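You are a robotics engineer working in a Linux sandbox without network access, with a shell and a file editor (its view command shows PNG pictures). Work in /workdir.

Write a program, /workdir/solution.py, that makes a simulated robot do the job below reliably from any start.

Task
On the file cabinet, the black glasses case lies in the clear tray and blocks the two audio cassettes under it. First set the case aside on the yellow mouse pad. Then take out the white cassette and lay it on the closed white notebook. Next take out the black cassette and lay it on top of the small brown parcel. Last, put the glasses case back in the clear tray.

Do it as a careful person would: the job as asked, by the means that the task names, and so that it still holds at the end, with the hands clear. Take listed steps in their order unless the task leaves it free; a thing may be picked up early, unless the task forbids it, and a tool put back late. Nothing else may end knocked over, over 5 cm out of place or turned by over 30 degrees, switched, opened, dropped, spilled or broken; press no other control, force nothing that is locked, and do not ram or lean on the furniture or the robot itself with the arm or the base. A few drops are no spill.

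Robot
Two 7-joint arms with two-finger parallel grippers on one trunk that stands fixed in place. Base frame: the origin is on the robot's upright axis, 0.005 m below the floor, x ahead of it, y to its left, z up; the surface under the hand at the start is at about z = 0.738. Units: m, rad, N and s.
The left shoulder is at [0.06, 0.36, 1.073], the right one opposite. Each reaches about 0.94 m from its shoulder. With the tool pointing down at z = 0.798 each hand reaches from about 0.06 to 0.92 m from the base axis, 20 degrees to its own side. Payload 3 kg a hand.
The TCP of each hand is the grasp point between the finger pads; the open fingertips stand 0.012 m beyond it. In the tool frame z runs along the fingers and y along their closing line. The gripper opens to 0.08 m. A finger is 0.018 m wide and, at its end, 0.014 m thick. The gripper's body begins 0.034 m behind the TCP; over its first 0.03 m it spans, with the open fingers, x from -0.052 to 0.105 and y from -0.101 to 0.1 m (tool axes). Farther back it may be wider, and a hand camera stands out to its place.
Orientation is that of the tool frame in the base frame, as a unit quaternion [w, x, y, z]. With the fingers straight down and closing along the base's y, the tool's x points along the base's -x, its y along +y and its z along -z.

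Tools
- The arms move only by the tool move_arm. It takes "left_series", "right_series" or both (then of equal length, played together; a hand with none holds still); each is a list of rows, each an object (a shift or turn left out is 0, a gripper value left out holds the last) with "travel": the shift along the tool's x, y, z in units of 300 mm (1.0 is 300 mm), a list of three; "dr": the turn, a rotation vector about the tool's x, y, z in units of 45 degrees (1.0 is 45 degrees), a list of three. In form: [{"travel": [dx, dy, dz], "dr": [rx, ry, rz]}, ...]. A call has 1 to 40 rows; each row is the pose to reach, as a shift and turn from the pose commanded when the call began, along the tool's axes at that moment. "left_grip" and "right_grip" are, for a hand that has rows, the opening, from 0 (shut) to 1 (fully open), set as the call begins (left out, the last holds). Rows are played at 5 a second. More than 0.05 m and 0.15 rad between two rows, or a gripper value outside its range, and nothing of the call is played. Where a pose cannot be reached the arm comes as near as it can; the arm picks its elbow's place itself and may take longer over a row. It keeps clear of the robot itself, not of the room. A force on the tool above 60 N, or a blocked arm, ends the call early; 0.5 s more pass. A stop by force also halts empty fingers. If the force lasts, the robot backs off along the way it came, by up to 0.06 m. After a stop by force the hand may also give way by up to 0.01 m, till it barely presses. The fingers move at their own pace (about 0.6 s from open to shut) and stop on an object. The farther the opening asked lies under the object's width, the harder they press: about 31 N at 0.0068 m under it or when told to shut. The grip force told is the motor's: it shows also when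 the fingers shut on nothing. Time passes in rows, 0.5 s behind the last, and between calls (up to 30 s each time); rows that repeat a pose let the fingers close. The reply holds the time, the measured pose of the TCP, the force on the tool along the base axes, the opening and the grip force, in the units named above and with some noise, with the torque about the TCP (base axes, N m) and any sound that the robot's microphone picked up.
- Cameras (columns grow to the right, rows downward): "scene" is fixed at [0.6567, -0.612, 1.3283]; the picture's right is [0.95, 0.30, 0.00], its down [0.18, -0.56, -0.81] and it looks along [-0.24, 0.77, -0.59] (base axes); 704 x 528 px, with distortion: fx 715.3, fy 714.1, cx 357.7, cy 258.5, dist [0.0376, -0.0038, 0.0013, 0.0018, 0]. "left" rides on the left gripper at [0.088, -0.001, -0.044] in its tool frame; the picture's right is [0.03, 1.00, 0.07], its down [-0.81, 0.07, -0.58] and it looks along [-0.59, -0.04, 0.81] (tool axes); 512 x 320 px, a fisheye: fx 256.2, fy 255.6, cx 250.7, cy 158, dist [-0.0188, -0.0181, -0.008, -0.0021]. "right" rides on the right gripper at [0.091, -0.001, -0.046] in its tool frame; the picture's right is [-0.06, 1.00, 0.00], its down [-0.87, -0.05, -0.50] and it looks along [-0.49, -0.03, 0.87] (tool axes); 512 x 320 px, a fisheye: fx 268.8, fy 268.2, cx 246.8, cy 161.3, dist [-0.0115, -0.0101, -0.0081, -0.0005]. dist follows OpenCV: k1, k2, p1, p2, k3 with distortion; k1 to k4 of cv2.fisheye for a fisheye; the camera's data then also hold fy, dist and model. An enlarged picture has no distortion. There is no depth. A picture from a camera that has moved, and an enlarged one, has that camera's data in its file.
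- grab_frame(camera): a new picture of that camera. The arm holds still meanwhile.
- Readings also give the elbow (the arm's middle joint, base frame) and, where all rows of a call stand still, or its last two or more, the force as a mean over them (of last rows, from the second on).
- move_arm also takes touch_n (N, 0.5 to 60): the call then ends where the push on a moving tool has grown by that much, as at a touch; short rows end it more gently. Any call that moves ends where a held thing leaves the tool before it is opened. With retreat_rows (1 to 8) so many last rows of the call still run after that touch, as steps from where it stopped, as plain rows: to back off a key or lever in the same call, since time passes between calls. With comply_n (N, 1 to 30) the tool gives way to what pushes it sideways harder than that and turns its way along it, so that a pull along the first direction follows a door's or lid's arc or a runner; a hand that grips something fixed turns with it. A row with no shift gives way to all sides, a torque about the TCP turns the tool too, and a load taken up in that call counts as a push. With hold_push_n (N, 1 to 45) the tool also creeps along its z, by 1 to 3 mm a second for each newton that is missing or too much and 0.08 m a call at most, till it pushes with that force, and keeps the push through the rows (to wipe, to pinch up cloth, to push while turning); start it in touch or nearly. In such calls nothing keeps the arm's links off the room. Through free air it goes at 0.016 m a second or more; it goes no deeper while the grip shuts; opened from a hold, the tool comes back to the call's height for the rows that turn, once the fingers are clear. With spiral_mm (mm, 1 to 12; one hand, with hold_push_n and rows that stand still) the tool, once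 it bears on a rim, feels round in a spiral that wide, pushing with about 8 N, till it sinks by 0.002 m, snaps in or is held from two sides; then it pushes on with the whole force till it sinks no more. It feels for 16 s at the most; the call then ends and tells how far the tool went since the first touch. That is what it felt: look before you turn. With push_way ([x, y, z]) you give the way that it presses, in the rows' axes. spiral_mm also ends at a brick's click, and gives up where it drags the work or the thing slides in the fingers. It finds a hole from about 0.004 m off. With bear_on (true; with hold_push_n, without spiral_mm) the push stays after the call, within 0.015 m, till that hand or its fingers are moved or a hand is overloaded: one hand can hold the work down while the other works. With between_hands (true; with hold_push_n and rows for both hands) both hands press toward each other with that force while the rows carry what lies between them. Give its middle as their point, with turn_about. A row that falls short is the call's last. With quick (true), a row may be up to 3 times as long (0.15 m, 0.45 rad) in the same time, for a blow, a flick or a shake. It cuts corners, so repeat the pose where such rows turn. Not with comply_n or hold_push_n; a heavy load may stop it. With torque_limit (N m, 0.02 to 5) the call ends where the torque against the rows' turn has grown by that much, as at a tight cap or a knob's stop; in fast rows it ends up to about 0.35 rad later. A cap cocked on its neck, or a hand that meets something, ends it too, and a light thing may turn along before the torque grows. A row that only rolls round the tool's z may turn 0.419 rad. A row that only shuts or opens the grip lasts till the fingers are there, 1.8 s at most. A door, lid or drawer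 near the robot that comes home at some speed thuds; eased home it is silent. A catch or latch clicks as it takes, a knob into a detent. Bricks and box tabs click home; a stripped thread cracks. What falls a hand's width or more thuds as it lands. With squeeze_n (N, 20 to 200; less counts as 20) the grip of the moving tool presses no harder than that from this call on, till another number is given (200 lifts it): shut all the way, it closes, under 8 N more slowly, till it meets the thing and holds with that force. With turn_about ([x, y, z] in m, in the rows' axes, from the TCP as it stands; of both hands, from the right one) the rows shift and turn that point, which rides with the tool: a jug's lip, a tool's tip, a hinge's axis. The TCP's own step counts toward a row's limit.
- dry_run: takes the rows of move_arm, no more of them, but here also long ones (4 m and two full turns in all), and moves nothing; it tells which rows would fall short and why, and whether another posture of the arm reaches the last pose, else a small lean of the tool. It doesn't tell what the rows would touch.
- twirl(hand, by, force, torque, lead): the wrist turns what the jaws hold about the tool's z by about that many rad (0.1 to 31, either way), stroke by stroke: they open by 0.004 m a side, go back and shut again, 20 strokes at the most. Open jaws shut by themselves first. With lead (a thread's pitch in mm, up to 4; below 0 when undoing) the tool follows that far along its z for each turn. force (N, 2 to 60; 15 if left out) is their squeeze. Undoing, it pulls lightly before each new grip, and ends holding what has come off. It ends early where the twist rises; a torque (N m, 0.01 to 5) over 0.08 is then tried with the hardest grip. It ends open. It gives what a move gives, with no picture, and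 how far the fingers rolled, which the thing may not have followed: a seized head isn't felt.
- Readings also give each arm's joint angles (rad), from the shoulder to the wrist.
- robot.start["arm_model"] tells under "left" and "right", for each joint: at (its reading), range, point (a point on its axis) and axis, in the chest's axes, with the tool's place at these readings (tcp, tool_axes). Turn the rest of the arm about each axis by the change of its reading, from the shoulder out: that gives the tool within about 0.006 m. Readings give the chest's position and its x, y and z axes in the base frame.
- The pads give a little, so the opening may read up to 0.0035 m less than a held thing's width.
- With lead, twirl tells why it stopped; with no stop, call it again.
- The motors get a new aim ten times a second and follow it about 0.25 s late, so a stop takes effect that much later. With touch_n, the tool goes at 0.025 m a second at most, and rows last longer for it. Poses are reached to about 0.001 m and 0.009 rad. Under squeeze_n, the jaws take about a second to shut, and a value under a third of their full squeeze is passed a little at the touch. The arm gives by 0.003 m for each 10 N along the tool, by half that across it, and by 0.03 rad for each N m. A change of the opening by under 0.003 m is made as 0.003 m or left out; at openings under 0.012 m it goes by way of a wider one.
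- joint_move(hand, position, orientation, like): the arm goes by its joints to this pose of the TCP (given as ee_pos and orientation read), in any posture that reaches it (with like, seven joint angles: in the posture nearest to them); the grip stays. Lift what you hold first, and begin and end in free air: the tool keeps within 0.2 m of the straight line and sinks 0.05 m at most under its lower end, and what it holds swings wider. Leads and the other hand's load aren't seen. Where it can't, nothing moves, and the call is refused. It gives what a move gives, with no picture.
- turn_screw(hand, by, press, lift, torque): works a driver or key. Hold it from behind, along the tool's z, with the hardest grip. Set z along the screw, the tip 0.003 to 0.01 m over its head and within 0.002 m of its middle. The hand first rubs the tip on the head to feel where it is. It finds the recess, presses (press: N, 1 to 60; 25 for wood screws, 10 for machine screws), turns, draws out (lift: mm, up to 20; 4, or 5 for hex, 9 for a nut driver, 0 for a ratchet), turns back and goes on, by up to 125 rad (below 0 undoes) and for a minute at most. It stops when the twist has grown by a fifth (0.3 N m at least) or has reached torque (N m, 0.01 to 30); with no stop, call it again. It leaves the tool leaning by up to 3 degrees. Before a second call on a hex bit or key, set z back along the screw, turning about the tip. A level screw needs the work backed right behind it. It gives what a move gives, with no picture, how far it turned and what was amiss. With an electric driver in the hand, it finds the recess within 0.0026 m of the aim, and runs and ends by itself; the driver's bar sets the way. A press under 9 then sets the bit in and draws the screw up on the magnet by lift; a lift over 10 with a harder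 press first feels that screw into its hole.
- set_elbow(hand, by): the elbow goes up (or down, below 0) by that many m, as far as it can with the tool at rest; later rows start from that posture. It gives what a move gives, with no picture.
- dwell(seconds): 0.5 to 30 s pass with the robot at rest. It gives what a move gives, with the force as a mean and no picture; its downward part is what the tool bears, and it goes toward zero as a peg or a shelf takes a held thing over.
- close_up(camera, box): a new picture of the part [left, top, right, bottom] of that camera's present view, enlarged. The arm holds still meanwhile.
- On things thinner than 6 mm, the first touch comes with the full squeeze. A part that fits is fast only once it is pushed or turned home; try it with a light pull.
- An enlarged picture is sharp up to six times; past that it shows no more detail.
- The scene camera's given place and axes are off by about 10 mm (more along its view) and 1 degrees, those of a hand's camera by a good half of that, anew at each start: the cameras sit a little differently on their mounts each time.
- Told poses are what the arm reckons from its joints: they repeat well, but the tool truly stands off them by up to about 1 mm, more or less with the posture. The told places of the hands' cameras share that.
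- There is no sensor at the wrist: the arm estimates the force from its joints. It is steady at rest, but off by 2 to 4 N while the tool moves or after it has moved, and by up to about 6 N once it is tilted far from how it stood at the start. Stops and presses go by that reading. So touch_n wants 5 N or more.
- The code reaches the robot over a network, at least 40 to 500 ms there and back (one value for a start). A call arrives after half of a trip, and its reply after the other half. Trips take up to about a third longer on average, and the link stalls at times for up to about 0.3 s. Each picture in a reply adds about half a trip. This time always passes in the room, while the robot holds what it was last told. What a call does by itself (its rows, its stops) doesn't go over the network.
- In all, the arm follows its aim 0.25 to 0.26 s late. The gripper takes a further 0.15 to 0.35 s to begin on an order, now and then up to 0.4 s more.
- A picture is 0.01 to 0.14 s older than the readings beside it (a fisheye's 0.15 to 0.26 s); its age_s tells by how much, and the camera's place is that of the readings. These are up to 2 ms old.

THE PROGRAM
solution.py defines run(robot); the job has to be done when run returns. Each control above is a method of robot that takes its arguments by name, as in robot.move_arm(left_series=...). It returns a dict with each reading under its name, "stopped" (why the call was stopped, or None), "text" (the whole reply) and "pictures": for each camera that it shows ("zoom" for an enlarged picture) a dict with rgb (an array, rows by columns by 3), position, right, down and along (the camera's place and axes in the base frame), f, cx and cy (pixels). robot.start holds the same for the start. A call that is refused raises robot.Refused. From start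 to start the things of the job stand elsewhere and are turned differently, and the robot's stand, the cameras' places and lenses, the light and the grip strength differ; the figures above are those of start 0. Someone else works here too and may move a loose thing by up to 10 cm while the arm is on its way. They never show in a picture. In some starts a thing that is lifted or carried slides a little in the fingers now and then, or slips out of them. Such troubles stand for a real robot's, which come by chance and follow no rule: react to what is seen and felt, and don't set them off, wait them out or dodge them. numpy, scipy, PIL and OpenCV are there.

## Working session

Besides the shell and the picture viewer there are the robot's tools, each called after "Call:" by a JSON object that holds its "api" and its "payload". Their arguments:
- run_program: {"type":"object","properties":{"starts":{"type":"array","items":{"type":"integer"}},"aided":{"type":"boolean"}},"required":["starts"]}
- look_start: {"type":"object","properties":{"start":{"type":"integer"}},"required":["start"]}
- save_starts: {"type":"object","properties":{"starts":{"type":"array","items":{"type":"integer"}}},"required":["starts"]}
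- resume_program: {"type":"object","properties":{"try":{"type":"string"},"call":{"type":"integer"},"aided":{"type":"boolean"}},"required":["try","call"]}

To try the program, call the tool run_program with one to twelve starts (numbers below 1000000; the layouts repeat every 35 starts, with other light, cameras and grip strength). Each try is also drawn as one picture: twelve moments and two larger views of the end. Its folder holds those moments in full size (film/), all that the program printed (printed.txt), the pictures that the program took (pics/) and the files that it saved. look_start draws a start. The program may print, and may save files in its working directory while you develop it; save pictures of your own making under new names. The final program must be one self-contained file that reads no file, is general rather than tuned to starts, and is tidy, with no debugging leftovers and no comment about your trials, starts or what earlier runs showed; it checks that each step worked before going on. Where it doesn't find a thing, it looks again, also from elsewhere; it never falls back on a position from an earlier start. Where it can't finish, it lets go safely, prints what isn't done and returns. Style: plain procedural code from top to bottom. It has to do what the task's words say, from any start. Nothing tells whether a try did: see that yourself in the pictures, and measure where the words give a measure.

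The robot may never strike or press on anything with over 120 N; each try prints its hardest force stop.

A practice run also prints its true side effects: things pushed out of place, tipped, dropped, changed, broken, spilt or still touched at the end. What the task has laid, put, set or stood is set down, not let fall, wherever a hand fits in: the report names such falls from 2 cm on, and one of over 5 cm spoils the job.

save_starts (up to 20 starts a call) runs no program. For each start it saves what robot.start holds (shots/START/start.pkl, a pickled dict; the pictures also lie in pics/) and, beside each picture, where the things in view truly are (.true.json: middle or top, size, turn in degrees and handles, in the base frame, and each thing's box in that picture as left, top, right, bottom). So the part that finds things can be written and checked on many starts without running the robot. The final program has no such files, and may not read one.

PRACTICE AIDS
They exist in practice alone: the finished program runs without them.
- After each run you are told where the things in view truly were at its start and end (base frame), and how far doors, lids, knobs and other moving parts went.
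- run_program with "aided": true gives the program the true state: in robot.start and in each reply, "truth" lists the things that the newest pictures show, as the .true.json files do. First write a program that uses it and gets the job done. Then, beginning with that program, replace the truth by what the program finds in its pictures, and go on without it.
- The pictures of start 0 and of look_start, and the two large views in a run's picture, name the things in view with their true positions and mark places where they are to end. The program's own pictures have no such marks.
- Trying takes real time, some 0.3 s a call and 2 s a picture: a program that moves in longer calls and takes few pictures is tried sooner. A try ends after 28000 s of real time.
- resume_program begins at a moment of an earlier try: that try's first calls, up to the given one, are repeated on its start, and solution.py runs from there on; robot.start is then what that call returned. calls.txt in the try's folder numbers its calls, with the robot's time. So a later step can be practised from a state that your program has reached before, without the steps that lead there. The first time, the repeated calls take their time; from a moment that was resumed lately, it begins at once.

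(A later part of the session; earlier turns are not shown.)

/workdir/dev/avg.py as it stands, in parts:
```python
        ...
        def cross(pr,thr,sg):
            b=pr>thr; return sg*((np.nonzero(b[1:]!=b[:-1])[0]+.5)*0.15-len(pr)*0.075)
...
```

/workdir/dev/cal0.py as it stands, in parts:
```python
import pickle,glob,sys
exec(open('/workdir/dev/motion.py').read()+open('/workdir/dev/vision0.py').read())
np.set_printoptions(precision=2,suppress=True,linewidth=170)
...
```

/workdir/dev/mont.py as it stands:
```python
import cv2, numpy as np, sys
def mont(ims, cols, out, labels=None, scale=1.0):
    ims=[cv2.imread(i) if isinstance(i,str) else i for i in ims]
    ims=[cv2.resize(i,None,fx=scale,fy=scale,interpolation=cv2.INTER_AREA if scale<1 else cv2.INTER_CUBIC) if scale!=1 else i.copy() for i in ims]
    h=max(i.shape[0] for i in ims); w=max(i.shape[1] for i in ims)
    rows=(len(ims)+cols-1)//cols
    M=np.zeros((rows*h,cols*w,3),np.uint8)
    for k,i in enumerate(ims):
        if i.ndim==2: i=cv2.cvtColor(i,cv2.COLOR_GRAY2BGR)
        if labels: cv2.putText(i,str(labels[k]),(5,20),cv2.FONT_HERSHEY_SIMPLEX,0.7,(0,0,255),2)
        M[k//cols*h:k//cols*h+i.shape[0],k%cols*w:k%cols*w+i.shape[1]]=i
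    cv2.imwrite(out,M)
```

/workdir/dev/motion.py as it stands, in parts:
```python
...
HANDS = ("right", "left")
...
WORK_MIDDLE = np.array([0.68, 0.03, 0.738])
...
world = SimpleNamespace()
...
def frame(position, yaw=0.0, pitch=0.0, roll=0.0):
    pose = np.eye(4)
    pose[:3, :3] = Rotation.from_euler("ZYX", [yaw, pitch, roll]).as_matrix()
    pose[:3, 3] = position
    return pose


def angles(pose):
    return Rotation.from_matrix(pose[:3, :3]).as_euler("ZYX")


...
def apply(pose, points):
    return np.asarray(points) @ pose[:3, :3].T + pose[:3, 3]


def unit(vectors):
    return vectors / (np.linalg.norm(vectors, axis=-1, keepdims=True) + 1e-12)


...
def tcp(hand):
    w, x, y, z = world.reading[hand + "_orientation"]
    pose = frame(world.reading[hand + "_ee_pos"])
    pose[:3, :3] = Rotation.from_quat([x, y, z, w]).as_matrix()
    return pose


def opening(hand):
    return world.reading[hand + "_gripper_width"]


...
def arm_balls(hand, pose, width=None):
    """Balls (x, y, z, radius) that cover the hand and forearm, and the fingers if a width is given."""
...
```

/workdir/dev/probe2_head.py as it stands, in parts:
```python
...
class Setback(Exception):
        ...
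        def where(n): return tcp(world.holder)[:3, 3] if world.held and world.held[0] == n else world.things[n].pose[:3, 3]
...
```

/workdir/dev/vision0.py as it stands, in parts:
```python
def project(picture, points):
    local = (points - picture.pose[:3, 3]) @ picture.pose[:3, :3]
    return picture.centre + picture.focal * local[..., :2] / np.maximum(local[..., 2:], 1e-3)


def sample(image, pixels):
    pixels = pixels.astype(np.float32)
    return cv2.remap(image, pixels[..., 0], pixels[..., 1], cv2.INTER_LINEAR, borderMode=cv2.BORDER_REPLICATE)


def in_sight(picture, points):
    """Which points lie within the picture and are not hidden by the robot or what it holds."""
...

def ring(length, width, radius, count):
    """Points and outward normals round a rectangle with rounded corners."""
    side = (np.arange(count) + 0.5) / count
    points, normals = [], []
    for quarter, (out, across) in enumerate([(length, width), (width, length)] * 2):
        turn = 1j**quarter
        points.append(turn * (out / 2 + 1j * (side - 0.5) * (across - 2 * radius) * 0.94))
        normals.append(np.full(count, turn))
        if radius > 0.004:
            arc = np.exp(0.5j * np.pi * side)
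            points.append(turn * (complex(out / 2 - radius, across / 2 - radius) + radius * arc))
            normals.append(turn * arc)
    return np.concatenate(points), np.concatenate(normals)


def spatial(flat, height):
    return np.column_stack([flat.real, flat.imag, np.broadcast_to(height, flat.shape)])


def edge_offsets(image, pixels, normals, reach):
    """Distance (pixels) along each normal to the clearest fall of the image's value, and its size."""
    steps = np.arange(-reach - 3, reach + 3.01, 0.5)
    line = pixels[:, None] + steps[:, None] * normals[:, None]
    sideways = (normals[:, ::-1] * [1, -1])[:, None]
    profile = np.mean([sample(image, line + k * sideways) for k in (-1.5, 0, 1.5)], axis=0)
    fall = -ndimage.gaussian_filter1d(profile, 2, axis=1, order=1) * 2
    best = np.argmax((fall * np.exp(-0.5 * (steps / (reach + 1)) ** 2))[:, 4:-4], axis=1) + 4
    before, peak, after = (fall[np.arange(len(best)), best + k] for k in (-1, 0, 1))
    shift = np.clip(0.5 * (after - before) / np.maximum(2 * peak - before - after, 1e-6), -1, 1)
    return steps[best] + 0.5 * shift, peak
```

View /workdir/tmp/a.png

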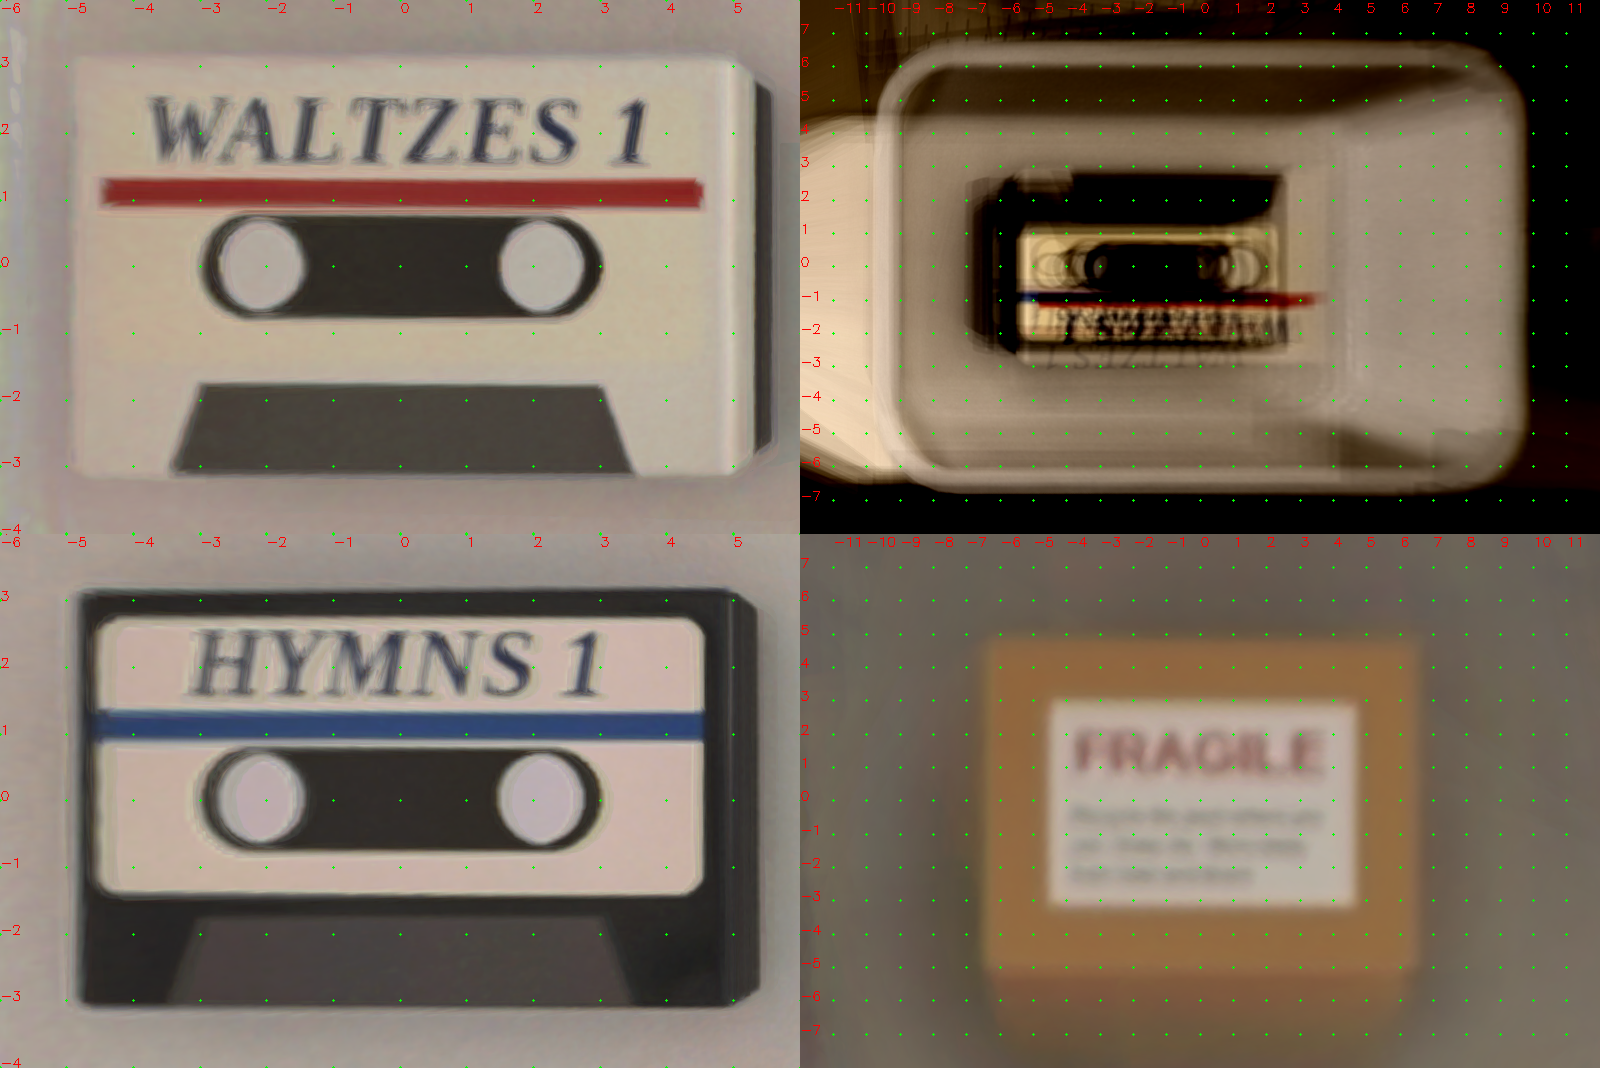

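View /workdir/tmp/b.png

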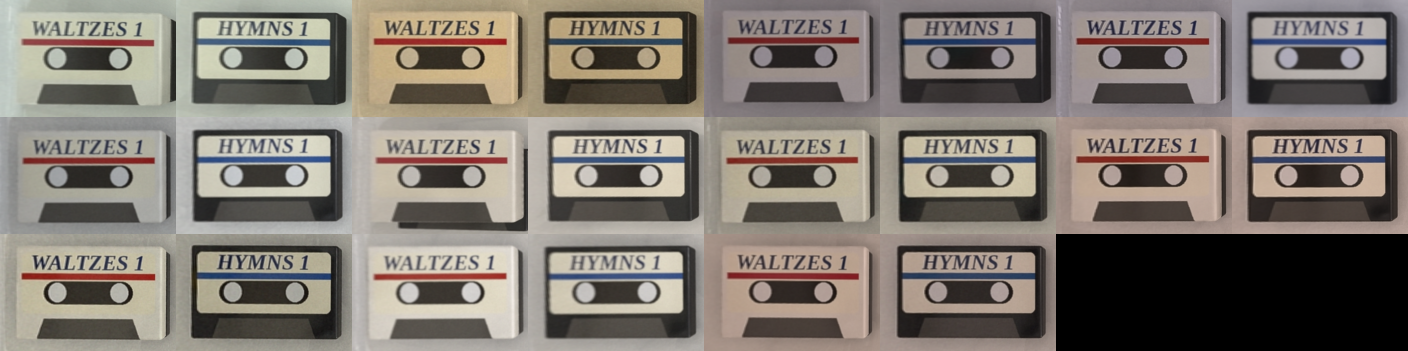

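```bash
cd /workdir; python3 - <<'E'
s=open('dev/vision0.py').read()
s=s[:s.index("def ring(")]
s+='''def spatial(flat, height):
    return np.stack([flat.real, flat.imag, np.broadcast_to(height, flat.shape)], axis=-1)


def ring(length, width, radius=0.0, centre=0j, light=True, count=12):
    """Points and tangents (complex) round a rounded rectangle; the lighter side is on the left."""
    side = (np.arange(count) + 0.5) / count
    points, tangents = [], []
    for quarter, (out, across) in enumerate([(length, width), (width, length)] * 2):
        turn = 1j**quarter
        if across > 2 * radius:
            points.append(turn * (out / 2 + 1j * (side - 0.5) * (across - 2 * radius) * 0.95))
            tangents.append(np.full(count, turn * 1j))
        if radius:
            arc = np.exp(0.5j * np.pi * side[1::3])
            points.append(turn * (complex(out / 2 - radius, across / 2 - radius) + radius * arc))
            tangents.append(turn * arc * 1j)
    return np.array([centre + np.concatenate(points), np.concatenate(tangents) * (1 if light else -1)])


def stroke(start, end, count=12):
    return np.array([np.linspace(start, end, count + 2)[1:-1], np.full(count, (end - start) / abs(end - start))])


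def cassette_face(name):
    """The edges printed on a cassette: window, hubs, stripe, and head guard or label."""
    edges = [ring(0.06, 0.0154, 0.0077, light=False), stroke(-0.045 + 0.0131j, 0.045 + 0.0131j)]
    edges += [ring(0.013, 0.013, 0.0065, centre=x) for x in (-0.021, 0.021)]
    edges = [edge[:, np.abs(edge[0].imag - 0.0075) > 0.002] for edge in edges]
    if name == "white":
        edges += [stroke(-0.035 - 0.031j, -0.03 - 0.0176j, 5), stroke(-0.03 - 0.0176j, 0.03 - 0.0176j, 20),
                  stroke(0.03 - 0.0176j, 0.035 - 0.031j, 5)]
    else:
        edges += [ring(0.091, 0.0414, centre=0.0065j)]
    return np.hstack(edges)


def case_silhouette(size, eye):
    """The rim of the case's rounded body as it is seen from the eye."""
    half = size / 2
    toward = unit(eye / half)
    first = unit(np.cross(toward, [0.01, 1, 0.02]))
    around = np.linspace(0, 2 * np.pi, 64, endpoint=False)[:, None]
    outward = np.cos(around) * first + np.sin(around) * np.cross(toward, first)
    angle, step = np.full_like(around, 1.3), 0.65
    for _ in range(9):
        ray = np.cos(angle) * toward + np.sin(angle) * outward
        girth = np.linalg.norm(ray[:, 1:], 2.9, axis=1, keepdims=True)
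        points = half * ray / (np.abs(ray[:, :1]) ** 4.5 + girth**4.5) ** (1 / 4.5)
        normals = np.sign(ray) * np.hstack([np.abs(ray[:, :1]) ** 3.5, girth**1.6 * np.abs(ray[:, 1:]) ** 1.9]) / half
        angle, step = angle + step * np.sign(((eye - points) * normals).sum(1, keepdims=True)), step / 2
    return points, unit(np.cross(eye - points, normals))


def outline(name, size, pose, picture):
    """Points and tangents, in the base frame, of the edges that a thing shows to a camera."""
    eye = apply(np.linalg.inv(pose), picture.pose[:3, 3])
    length, width, height = size
    if name == "case":
        points, tangents = case_silhouette(size, eye)
        return apply(pose, points), tangents @ pose[:3, :3].T
    level = height / 2
    if name in CASSETTES:
        points, tangents = cassette_face(name)
    elif name == "tray":
        points, tangents = np.hstack([ring(length, width, 0.025),
                                      ring(length - 0.015, width - 0.013, 0.02, light=False)])
    elif name == "parcel":
        points, tangents = np.hstack([ring(length, width), ring(0.71 * length, 0.6 * width, light=False)])
    else:
        points, tangents = ring(length, width, count=20)
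    if name in ("pad", "parcel"):
        side_seen = ((complex(*eye[:2]) - points) / tangents).imag < 0
        level = np.where(side_seen & ((points / tangents).imag < 0), -level, level)
    return apply(pose, spatial(points, level)), spatial(tangents, 0) @ pose[:3, :3].T


def find_edges(name, picture, points, tangents, reach):
    """The picture's edges within reach (m) of an outline: their planes through the camera, and their contrast."""
    pixels = project(picture, points)
    ahead = unit(project(picture, points + 1e-4 * tangents) - pixels)
    across = ahead[:, ::-1] * [-1, 1]
    reach = np.clip(reach * picture.focal / np.linalg.norm(points.mean(0) - picture.pose[:3, 3]), 2, 40)
    steps = np.arange(-reach - 3, reach + 3, 0.5)
    line = pixels[:, None] + steps[:, None] * across[:, None]
    profile = np.mean([sample(picture.rgb, line + k * ahead[:, None]) for k in (-1.5, 0, 1.5)], axis=0) @ TINT[name]
    fall = -2 * ndimage.gaussian_filter1d(profile, 2, axis=1, order=1)
    best = np.argmax((fall * np.exp(-0.5 * (steps / reach) ** 2))[:, 4:-4], axis=1) + 4
    before, peak, after = (fall[np.arange(len(best)), best + k] for k in (-1, 0, 1))
    shift = steps[best] + 0.5 * np.clip(0.5 * (after - before) / np.maximum(2 * peak - before - after, 1e-6), -1, 1)
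    found = pixels + shift[:, None] * across - picture.centre
    planes = np.column_stack([across, -(found * across).sum(1) / picture.focal])
    return unit(planes) @ picture.pose[:3, :3].T, peak


def fit(name, thing, pictures, reaches, slack):
    """Fit a thing's outline to the pictures' edges.

    slack tells how far each of these may change: place (3), turn (3), length and width (2),
    and the camera's place (3) and turn (3). Returns the fitted thing and the camera's change.
    """
    pose, size, total = thing.pose.copy(), thing.size.copy(), np.zeros(14)
    for reach in reaches:
        change = frame(total[8:11], *total[:10:-1])
        slopes, gaps, hits = [], [], []
        for picture in pictures:
            picture = SimpleNamespace(**{**vars(picture), "pose": picture.pose @ change})
            points, tangents = outline(name, size, pose, picture)
            planes, contrast = find_edges(name, picture, points, tangents, reach)
            rays, arms, axes = points - picture.pose[:3, 3], points - pose[:3, 3], picture.pose[:3, :3]
            stretch = (planes @ pose[:3, :3]) * (arms @ pose[:3, :3]) @ STRETCH[name == "case"]
            blur = (0.0004 + np.linalg.norm(rays, axis=1) * (0.001 + 0.3 / picture.focal))[:, None]
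            slope = np.hstack([planes, np.cross(arms, planes), stretch, -planes @ axes, np.cross(planes, rays) @ axes])
            gap = (planes * rays / blur).sum(1)
            seen, clear = in_sight(picture, points), contrast > MIN_CONTRAST[name]
            slopes.append((slope * slack / blur)[seen & clear])
            gaps.append(gap[seen & clear])
            hits.append((clear * np.exp(-gap**2 / 8))[seen])
        slopes, gaps, hits = np.vstack(slopes), np.concatenate(gaps), np.concatenate(hits)
        step = np.zeros(14)
        for tolerance in (8, 4, 2, 1, 1):
            weights = 0.1 / (1 + ((gaps + slopes @ step) / tolerance) ** 2)
            step = -np.linalg.solve(slopes.T * weights @ slopes + np.eye(14),
                                    slopes.T * weights @ gaps + total / np.maximum(slack, 1e-9))
        step *= slack
        total += step
        pose[:3, 3] += step[:3]
        pose[:3, :3] = Rotation.from_rotvec(step[3:6]).as_matrix() @ pose[:3, :3]
        size *= 1 + STRETCH[name == "case"] @ step[6:8]
    support = hits.sum() / max(len(hits), 0.7 * len(points))
    return SimpleNamespace(pose=pose, size=size, support=support), frame(total[8:11], *total[:10:-1])


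def candidates(name, size, picture, centre, radius):
    """The level poses near the centre at which a thing's outline matches the picture best."""
    cell = 0.0015 if name in CASSETTES else 0.003
    count = fft.next_fast_len(int(2 * (radius + 0.7 * size[0]) / cell))
    line = (np.arange(count) - count // 2) * cell
    grid = line + 1j * line[:, None]
    plane = centre + spatial(grid, 0)
    eye = picture.pose[:3, 3]
    smooth = cv2.GaussianBlur(picture.rgb @ TINT[name], (0, 0), 0.4 * cell * picture.focal / np.linalg.norm(eye - centre))
    along_y, along_x = np.gradient(cv2.GaussianBlur(sample(smooth, project(picture, plane)), (0, 0), 0.8))
    slope = along_x + 1j * along_y
    slope *= cv2.resize(in_sight(picture, plane[2::4, 2::4]).astype(float), (count, count))
    slope = ndimage.gaussian_filter(slope / (np.abs(slope) + MIN_CONTRAST[name]), 0.8)
    spectrum = fft.fft2(slope)
    yaws = np.radians(np.arange(0, 360, 8) if name in CASSETTES else np.arange(0, 180, 4))
    best, best_yaw = np.full(grid.shape, -1.0), np.zeros(grid.shape)
    for yaw in yaws:
        points, tangents = outline(name, size, frame(centre, yaw), picture)
        flat = eye + (points - eye) * (centre[2] - eye[2]) / (points[:, 2:] - eye[2]) - centre
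        columns, rows = (np.round(flat[:, :2] / cell).astype(int) % count).T
        pattern = np.zeros(grid.shape, complex)
        np.add.at(pattern, (rows, columns), (1j * tangents[:, 0] - tangents[:, 1]) / len(points))
        score = fft.ifft2(spectrum * fft.fft2(pattern).conj()).real
        best, best_yaw = np.maximum(best, score), np.where(score > best, yaw, best_yaw)
    best[np.abs(grid) > radius] = -1
    poses = []
    for _ in range(3):
        peak = np.unravel_index(np.argmax(best), best.shape)
        poses.append(frame(plane[peak], best_yaw[peak]))
        best[np.abs(grid - grid[peak]) < 0.012] = -1
    return poses


def slack_of(name, measure=False):
    loose = name in CASSETTES or name == "case"
    rise, tilt = (0.015, 0.2) if loose else (0, 0)
    return np.array([0.05, 0.05, rise, tilt, tilt, 0.3, *[0.04 * measure] * 2, *[0] * 6])


def detect(name, guess, pictures, radius, measure=False):
    """The best fit of a thing within the radius of a guess at it."""
    slack = slack_of(name, measure)
    coarse = 0.003 if name in CASSETTES else 0.008
    fits = []
    for picture in pictures:
        for pose in [guess.pose] + candidates(name, guess.size, picture, guess.pose[:3, 3], radius):
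            thing = fit(name, SimpleNamespace(pose=pose, size=guess.size), [picture], [coarse, coarse / 2], slack)[0]
            fits.append(fit(name, thing, pictures, [coarse, 0.003, 0.002, 0.002], slack)[0])
    world.fits = fits
    return max(fits, key=lambda thing: thing.support)


def raised_points(pictures):
    """Points of whatever stands up from the cabinet, by matching pictures taken side by side."""
    main = pictures[0]
    eye = main.pose[:3, 3]
    shape = main.rgb.shape[1::-1]
    pixels = np.stack(np.meshgrid(*map(np.arange, shape)), axis=-1)
    rays = np.dstack([(pixels - main.centre) / main.focal, np.ones(shape[::-1])]) @ main.pose[:3, :3].T
    rays /= np.maximum(-rays[..., 2:], 0.05)
    details = [cv2.GaussianBlur(p.rgb, (0, 0), 0.7) - cv2.GaussianBlur(p.rgb, (0, 0), 2) for p in pictures]
    drops = 1 / np.linspace(1 / eye[2], 1 / (eye[2] - world.top - 0.36), 100)
    costs = []
    for drop in drops:
        misfit = sum(cv2.absdiff(sample(detail, project(picture, eye + drop * rays)), details[0])
                     for picture, detail in zip(pictures[1:], details[1:]))
        costs.append(cv2.blur(cv2.cvtColor(misfit, cv2.COLOR_RGB2GRAY), (5, 5)))
    costs = np.array(costs)
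    best, lowest = costs.argmin(0), costs.min(0)
    costs[np.abs(np.arange(len(drops), dtype=np.int8)[:, None, None] - best.astype(np.int8)) <= 3] = np.inf
    points = (eye + drops[best][..., None] * rays)[(costs.min(0) > 1.4 * lowest + 0.5) & (best < len(drops) - 1)]
    points = points[(points[:, 2] > world.top + 0.025) & (np.linalg.norm(points - eye, axis=1) < 0.9)]
    points = points[in_sight(main, points)]
    return points[cKDTree(points).query_ball_point(points, 0.012, return_length=True) >= 14]
'''
s='''
CASSETTES = ("white", "black")
SIZE = {"case": (0.155, 0.06, 0.039), "white": (0.1, 0.064, 0.011), "black": (0.1, 0.064, 0.011),
        "pad": (0.195, 0.107, 0.003), "notebook": (0.201, 0.149, 0.0125), "parcel": (0.13, 0.1, 0.06),
        "tray": (0.193, 0.133, 0.039)}
GREY = np.full(3, 1 / 3)
TINT = {"case": -GREY, "white": GREY, "black": GREY, "notebook": GREY, "tray": GREY,
        "pad": np.array([0.0, 1.0, -1.0]), "parcel": np.array([1.0, 0.0, -1.0])}
MIN_CONTRAST = {"case": 3, "white": 4, "black": 4, "notebook": 2.5, "tray": 0.8, "pad": 4, "parcel": 3}
STRETCH = (np.array([[1, 0], [0, 1], [0, 0]]), np.array([[1, 0], [1, 0], [1, 0]]))
'''+s
open('dev/vision.py','w').write(s)
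E
cat > dev/ev.py <<'E'
import pickle,glob,sys,time
sys.path.insert(0,'/workdir/dev')
from mont import mont
exec(open('/workdir/dev/motion.py').read()+open('/workdir/dev/vision.py').read())
np.set_printoptions(precision=1,suppress=True,linewidth=170)
C=pickle.load(open('/workdir/tmp/corr.pkl','rb')); DIRS=sorted(glob.glob('/workdir/runs/00[56]_*'))
def pic(e,corr=np.eye(4),held=True):
    p=e['pic']; T=frame(p['position']); T[:3,:3]=Rotation.from_matrix(np.column_stack([p['right'],p['down'],p['along']])).as_matrix()
    world.reading=e['reading']
    B=np.vstack([arm_balls(h,tcp(h),opening(h)) for h in HANDS]); B=B[np.linalg.norm(B[:,:3]-T[:3,3],axis=1)>B[:,3]+0.02]
    if e['held'] and held:
        name,g=e['held']; L,W,H=SIZE[name]; r=max(H/2,0.008)
        pts=[(x,y,0) for x in np.linspace(-L/2+r,L/2-r,8) for y in np.linspace(-W/2+r,W/2-r,5)]
        B=np.vstack([B,np.column_stack([apply(tcp(e['holder'])@np.linalg.inv(g),pts),np.full(40,r+.002)])])
    return SimpleNamespace(rgb=p['rgb'].astype(np.float32),pose=T@corr,focal=p['f'],centre=np.array([p['cx'],p['cy']]),balls=B)
def err(t,T):
    D=np.linalg.inv(T)@t.pose; a=np.degrees(angles(D)); return np.r_[D[:3,3]*1000,(a[0]+90)%180-90,a[1:]]
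def draw(p,name,t):
    im=p.rgb[...,::-1].astype(np.uint8).copy(); X=outline(name,t.size,t.pose,p)[0]
    for u,s in zip(project(p,X),in_sight(p,X)): cv2.circle(im,tuple(np.clip(u,-999,999).round().astype(int)),1,(0,255,0) if s else (0,0,255),-1)
    return im
E
cat > dev/ev1.py <<'E'
from ev import *
ims=[]
for d in DIRS:
    L=pickle.load(open(d+'/log.pkl','rb')); F=[e for e in L if e['tag']=='first']; S=[e for e in L if e['tag']=='survey']
    Th=S[0]['things']; top=Th['pad'][0][2,3]-.0015; world.top=top; t0=time.time()
    g=lambda n,z,c=WORK_MIDDLE: SimpleNamespace(pose=frame([*c[:2],z]),size=np.array(SIZE[n]))
    t=detect('pad',g('pad',.7395),[pic(F[0])],0.42,True); s='%s pad %.2f %s'%(d[-7:],t.support,err(t,Th['pad'][0])[[0,1,3]])
    P=[pic(e,C[d,e['hand']]) for e in S]
    for n,z in (('case',.049),('notebook',.006),('parcel',.03),('tray',.0235)):
        t=detect(n,g(n,top+z),P[:1],0.42,True); sec=max([f.support for f in world.fits if np.linalg.norm((f.pose-t.pose)[:2,3])>0.03],default=0)
        s+=' | %s %.2f/%.2f %s'%(n[:4],t.support,sec,np.r_[err(t,Th[n][0])[[0,1,3]],(t.size-Th[n][1])[:2]*1000].round().astype(int))
    t1=time.time(); X=raised_points(P); print(s,'%.1f %.1f'%(t1-t0,time.time()-t1))
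    gx,gy=np.meshgrid(np.arange(0.25,1.2,.002),np.arange(.6,-.45,-.002)); im=sample(P[0].rgb,project(P[0],np.dstack([gx,gy,gx*0+top])))[...,::-1].astype(np.uint8).copy()
    X=X[np.argsort(X[:,2])]; col=cv2.applyColorMap(np.clip((X[:,2]-top)/.3*255,0,255).astype(np.uint8)[:,None],cv2.COLORMAP_JET)[:,0]
    for x,c in zip(X,col): cv2.circle(im,(int((x[0]-.25)/.002),int((.6-x[1])/.002)),1,c.tolist(),-1)
    ims.append(im)
mont(ims,5,'/workdir/tmp/a.png',[d[-7:] for d in DIRS],0.8)
E
cd dev; python3 ev1.py
```

```text
_start6 pad 1.00 [ -3.5 -12.6  -0.7] | case 0.86/0.12 [ 0 -3 -6 -1 -3] | note 1.00/0.76 [ 1 -3  0  1 -6] | parc 0.99/0.00 [-1  0  0 -1  0] | tray 0.65/0.53 [-1  1 -1 11 11] 0.9 3.3
_start1 pad 0.99 [ 15.  -14.8   0.4] | case 0.88/0.19 [ 3 -4 -5 -2 -4] | note 1.00/0.83 [ 1 -5  0  0 -5] | parc 0.98/0.37 [ 1 -2 -1 -2 -2] | tray 0.65/0.49 [-4  1 -1 11 10] 0.9 3.3
start11 pad 1.00 [-5.4 -3.6  0.8] | case 0.86/0.15 [ 1 -4 -8  0 -2] | note 0.75/0.69 [134 159  -7  -7   4] | parc 0.99/0.02 [ 1 -1 -1 -1  1] | tray 0.65/0.57 [-2  0  0 12 10] 0.8 3.4
start13 pad 1.00 [13.3 -7.1 -0.2] | case 0.87/0.08 [ 1 -3 -6 -1 -3] | note 0.74/0.72 [265 -94 -77 -13   7] | parc 0.98/0.00 [ 2 -1  1 -1 -1] | tray 0.68/0.37 [-3 -1  0 11 10] 0.8 3.4
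start14 pad 1.00 [ 5.3 -9.1  0.7] | case 0.86/0.25 [-2  3 -4  0 -2] | note 1.00/0.75 [ 0 -3  0  0 -6] | parc 0.99/0.00 [ 1  1  0  0 -1] | tray 0.66/0.55 [-3  0  0 12 10] 0.8 3.3
start15 pad 1.00 [ 2.5  1.8 -0.2] | case 0.87/0.22 [ 1 -5 -6  1 -2] | note 1.00/0.78 [-2 -4 -1  0 -5] | parc 0.98/0.09 [ 0  0 -1  0 -1] | tray 0.81/0.57 [-3  3 -1 10  9] 0.7 3.2
start16 pad 1.00 [2.2 2.9 0.6] | case 0.87/0.10 [ 3 -3 -1 -6 -4] | note 1.00/0.67 [-1 -6  0 -1 -6] | parc 0.98/0.00 [-2 -3  0 -2 -1] | tray 0.63/0.45 [ 6  0  0 -5 11] 0.9 3.2
start19 pad 1.00 [-1.9  9.2  0.5] | case 0.88/0.19 [ 0  1 -3 -3 -3] | note 1.00/0.83 [ 1 -2  0  1 -6] | parc 0.97/0.00 [-2  0  0  0 -1] | tray 0.66/0.48 [-2  1 -1 11  9] 0.8 3.3
_start2 pad 1.00 [ 2.4 -5.4  0.3] | case 0.86/0.19 [-2  0 -5  1 -2] | note 1.00/0.78 [ 0 -6  0 -1 -7] | parc 0.98/0.00 [ 0 -2  0 -1 -1] | tray 0.64/0.54 [-5  2  0 12 11] 0.8 3.2
_start3 pad 1.00 [-0.7 -7.4  0.3] | case 0.87/0.28 [ 2 -5 -3 -5 -4] | note 1.00/0.77 [ 0 -4  0  0 -6] | parc 0.99/0.00 [ 1  0  0 -2 -1] | tray 0.68/0.43 [ 7  0  0 -5 11] 0.9 3.3
_start5 pad 1.00 [ 7.2 -2.   0.2] | case 0.86/0.47 [ 1 -1 -3  1 -2] | note 1.00/0.90 [ 1 -5  0  0 -5] | parc 0.99/0.00 [ 1 -1  0 -1 -1] | tray 0.87/0.60 [-1 -1  0 10 10] 0.8 3.2
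_start7 pad 1.00 [-3.3 -4.3  0.4] | case 0.86/0.21 [-2  3 -7  2 -1] | note 1.00/0.76 [ 1 -4  0  0 -6] | parc 0.98/0.00 [ 1 -2  0  0 -1] | tray 0.62/0.48 [-3  0  1 12 11] 0.8 3.3
_start9 pad 1.00 [  3.6 -16.1   0.5] | case 0.90/0.22 [ 3 -4 -4 -4 -4] | note 1.00/0.75 [ 1 -4  0  0 -5] | parc 0.98/0.00 [ 1 -2  0 -1 -1] | tray 0.65/0.45 [-3  0 -1 13 10] 0.8 3.3
```

View /workdir/tmp/a.png

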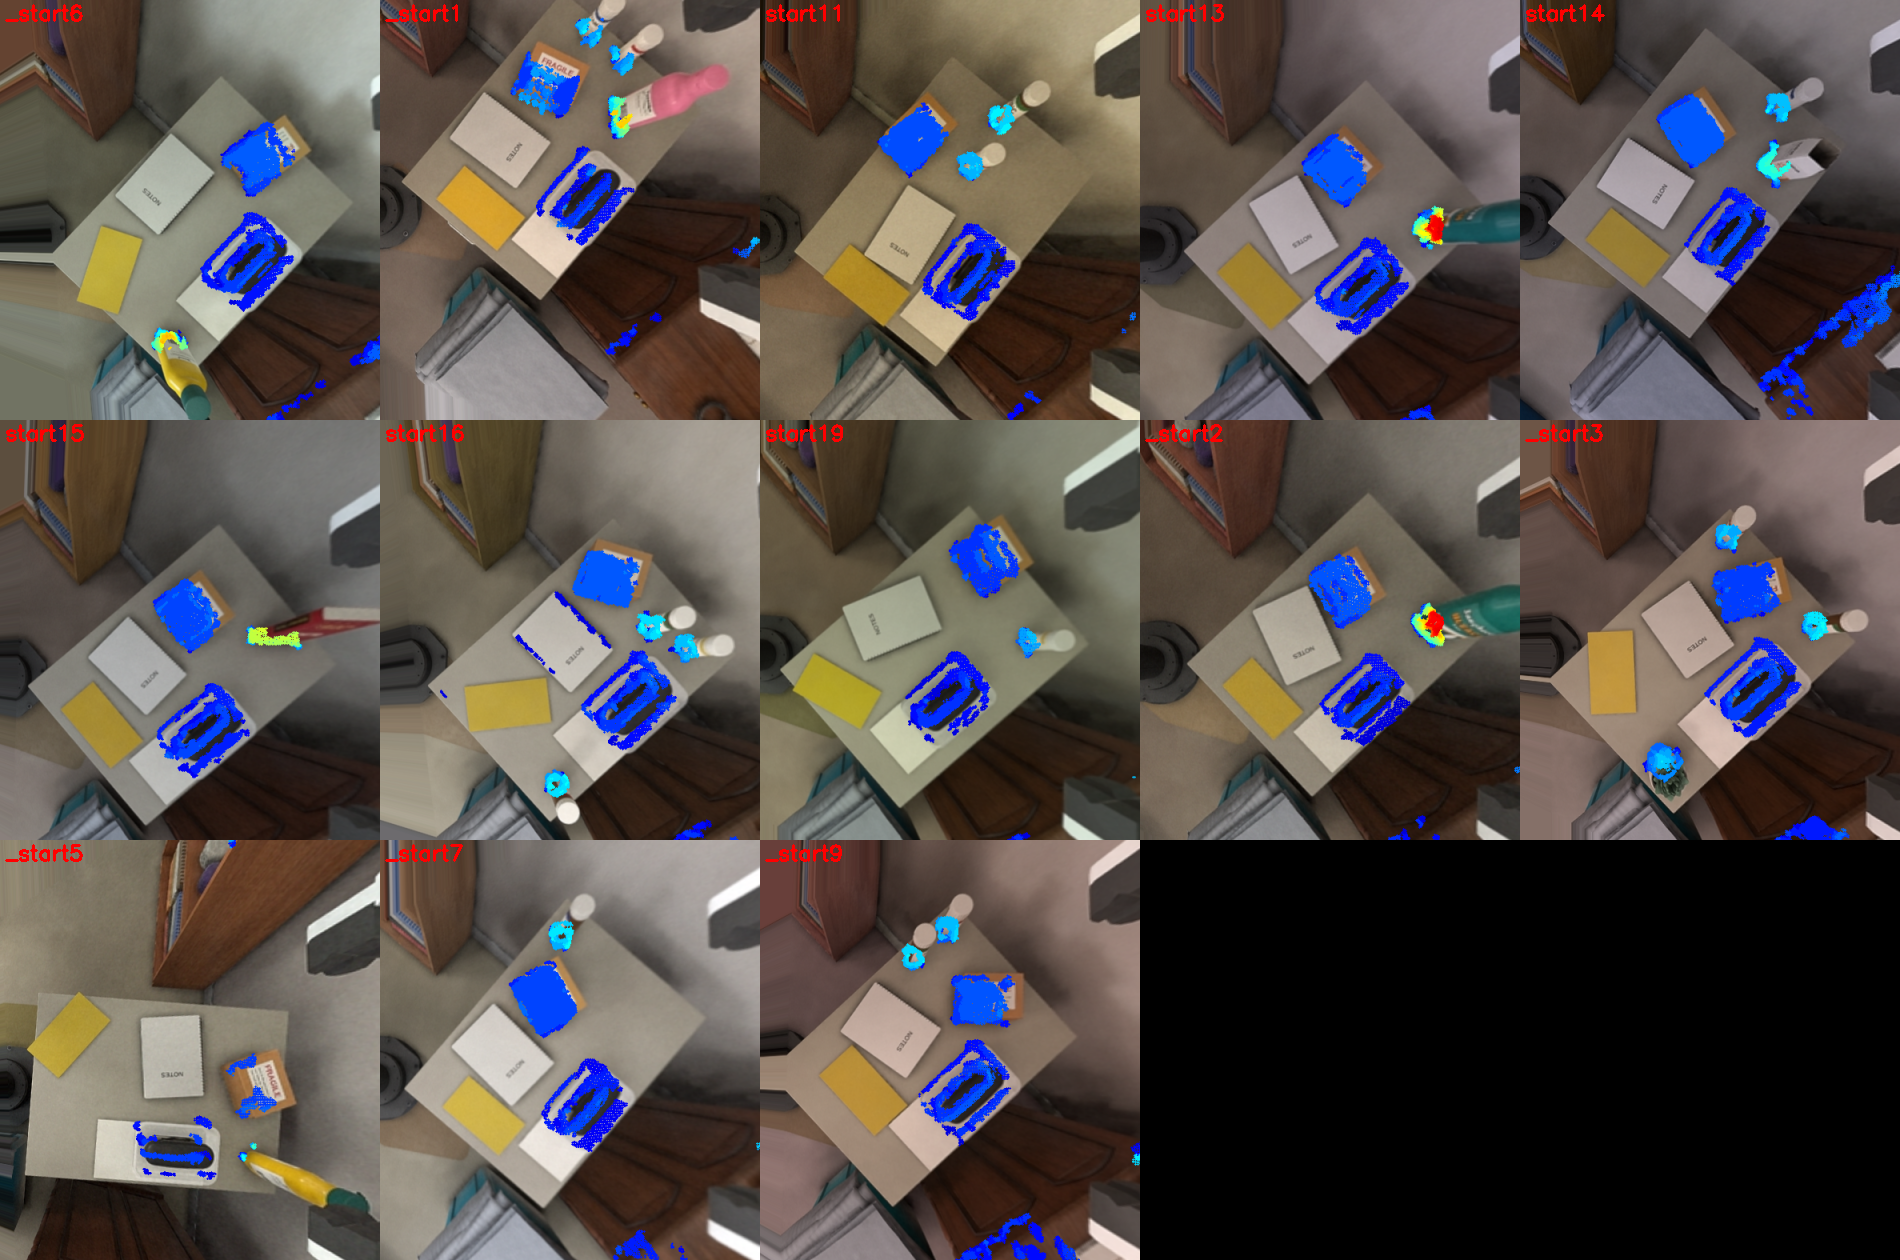

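```bash
cd /workdir && cat dev/motion.py
```

```text
import itertools
from types import SimpleNamespace

import cv2
import numpy as np
from scipy import fft, ndimage
from scipy.optimize import least_squares
from scipy.spatial import cKDTree
from scipy.spatial.transform import Rotation

HANDS = ("right", "left")
OTHER = {"right": "left", "left": "right"}
SHOULDER = {"right": np.array([0.06, -0.36, 1.073]), "left": np.array([0.06, 0.36, 1.073])}
UPPER_ARM, FOREARM = 0.3266, 0.3928
DOWN = np.diag([-1.0, 1.0, -1.0, 1.0])
UP = np.array([0.0, 0.0, 1.0])
WORK_MIDDLE = np.array([0.68, 0.03, 0.738])
TIP = 0.012
OPEN = 0.08

world = SimpleNamespace()


class Setback(Exception):
    """A step did not work; the caller looks again and retries."""


def frame(position, yaw=0.0, pitch=0.0, roll=0.0):
    pose = np.eye(4)
    pose[:3, :3] = Rotation.from_euler("ZYX", [yaw, pitch, roll]).as_matrix()
    pose[:3, 3] = position
    return pose


def angles(pose):
    return Rotation.from_matrix(pose[:3, :3]).as_euler("ZYX")


def tool_pose(position, yaw, lean=0.0):
    return frame(position, yaw, -lean) @ DOWN


def raised(pose, by):
    return frame(by * UP) @ pose


def apply(pose, points):
    return np.asarray(points) @ pose[:3, :3].T + pose[:3, 3]


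def unit(vectors):
    return vectors / (np.linalg.norm(vectors, axis=-1, keepdims=True) + 1e-12)


def bearing(hand, point):
    return np.arctan2(point[1] - SHOULDER[hand][1], point[0] - SHOULDER[hand][0])


def tcp(hand):
    w, x, y, z = world.reading[hand + "_orientation"]
    pose = frame(world.reading[hand + "_ee_pos"])
    pose[:3, :3] = Rotation.from_quat([x, y, z, w]).as_matrix()
    return pose


def opening(hand):
    return world.reading[hand + "_gripper_width"]


def wrist(hand, pose):
    """The wrist's centre and the direction from there to the tool's axis."""
    along = pose[:3, 2]
    flange = pose[:3, 3] - 0.207 * along
    outward = flange - SHOULDER[hand]
    outward = unit(outward - (outward @ along) * along)
    return flange - 0.088 * outward, outward


def spare_reach(hand, pose):
    """How much farther the arm could stretch; below zero where it can't take the pose."""
    centre, outward = wrist(hand, pose)
    span = np.linalg.norm(centre - SHOULDER[hand])
    if outward @ pose[:3, 0] > 0.25 or span < 0.27:
        return -1.0
    return UPPER_ARM + FOREARM - 0.005 - span


HAND_BALLS = np.array(
    [(0, y, -0.054, 0.021) for y in np.linspace(-0.084, 0.084, 9)]
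    + [(0, y, -0.088, 0.034) for y in np.linspace(-0.074, 0.074, 5)]
    + [(0, y, -0.14, 0.045) for y in (-0.055, 0, 0.055)]
    + [(-0.042, 0, -0.066, 0.024), (0.095, 0, -0.068, 0.024), (0.055, 0, -0.086, 0.015)]
    + [(0, 0, -0.2, 0.055), (0, 0, -0.26, 0.055)]
)


def arm_balls(hand, pose, width=None):
    """Balls (x, y, z, radius) that cover the hand and forearm, and the fingers if a width is given."""
    balls = HAND_BALLS
    if width is not None:
        finger = [(0.007, 0.004, 0.012), (0.014, -0.011, 0.012), (0.019, -0.027, 0.014)]
        balls = np.vstack([balls] + [(0, side * (width / 2 + y), z, r) for side in (-1, 1) for y, z, r in finger])
    balls = np.column_stack([apply(pose, balls[:, :3]), balls[:, 3]])
    centre = wrist(hand, pose)[0]
    span = np.linalg.norm(SHOULDER[hand] - centre)
    back = (SHOULDER[hand] - centre) / span
    foot = min((span**2 + FOREARM**2 - UPPER_ARM**2) / (2 * span), FOREARM)
    elbow = centre + foot * back + np.sqrt(FOREARM**2 - foot**2) * unit(UP - back[2] * back)
    return np.vstack([balls, np.linspace([*centre, 0.09], [*elbow, 0.075], 7)])


def between(start, goal, step=0.04):
    """Poses from start to goal; the heading never turns through the robot's own side."""
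    a, b = (np.r_[pose[:3, 3], angles(pose @ DOWN)] for pose in (start, goal))
    count = max(np.linalg.norm(b[:3] - a[:3]) / step, np.abs(b[3:] - a[3:]).sum() / 0.13)
    return [frame(v[:3], *v[3:]) @ DOWN for v in np.linspace(a, b, int(count) + 2)[1:]]


def play(hand, poses, width=None, touch=None):
    """Move through the poses. Returns whether the arm was stopped on the way."""
    for first in range(0, len(poses), 40):
        origin = np.linalg.inv(tcp(hand))
        steps = [origin @ pose for pose in poses[first:first + 40]]
        order = {hand + "_series": [
            {"travel": (step[:3, 3] / 0.3).tolist(),
             "dr": (Rotation.from_matrix(step[:3, :3]).as_rotvec() / (np.pi / 4)).tolist()} for step in steps]}
        if width is not None:
            order[hand + "_grip"] = float(np.clip(width / OPEN, 0, 1))
        if touch is not None:
            order["touch_n"] = touch
        world.reading = world.robot.move_arm(**order)
        if world.reading["stopped"]:
            return True
    return False


def glide(hand, goal, step=0.04, width=None):
    return play(hand, between(tcp(hand), goal, step) + [goal] * 2, width)


def feel(hand, goal, step=0.002):
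    """Creep to the goal. Returns whether something was touched before it."""
    return play(hand, between(tcp(hand), goal, step), touch=7)


def set_grip(hand, width):
    play(hand, [tcp(hand)] * 2, width)
```

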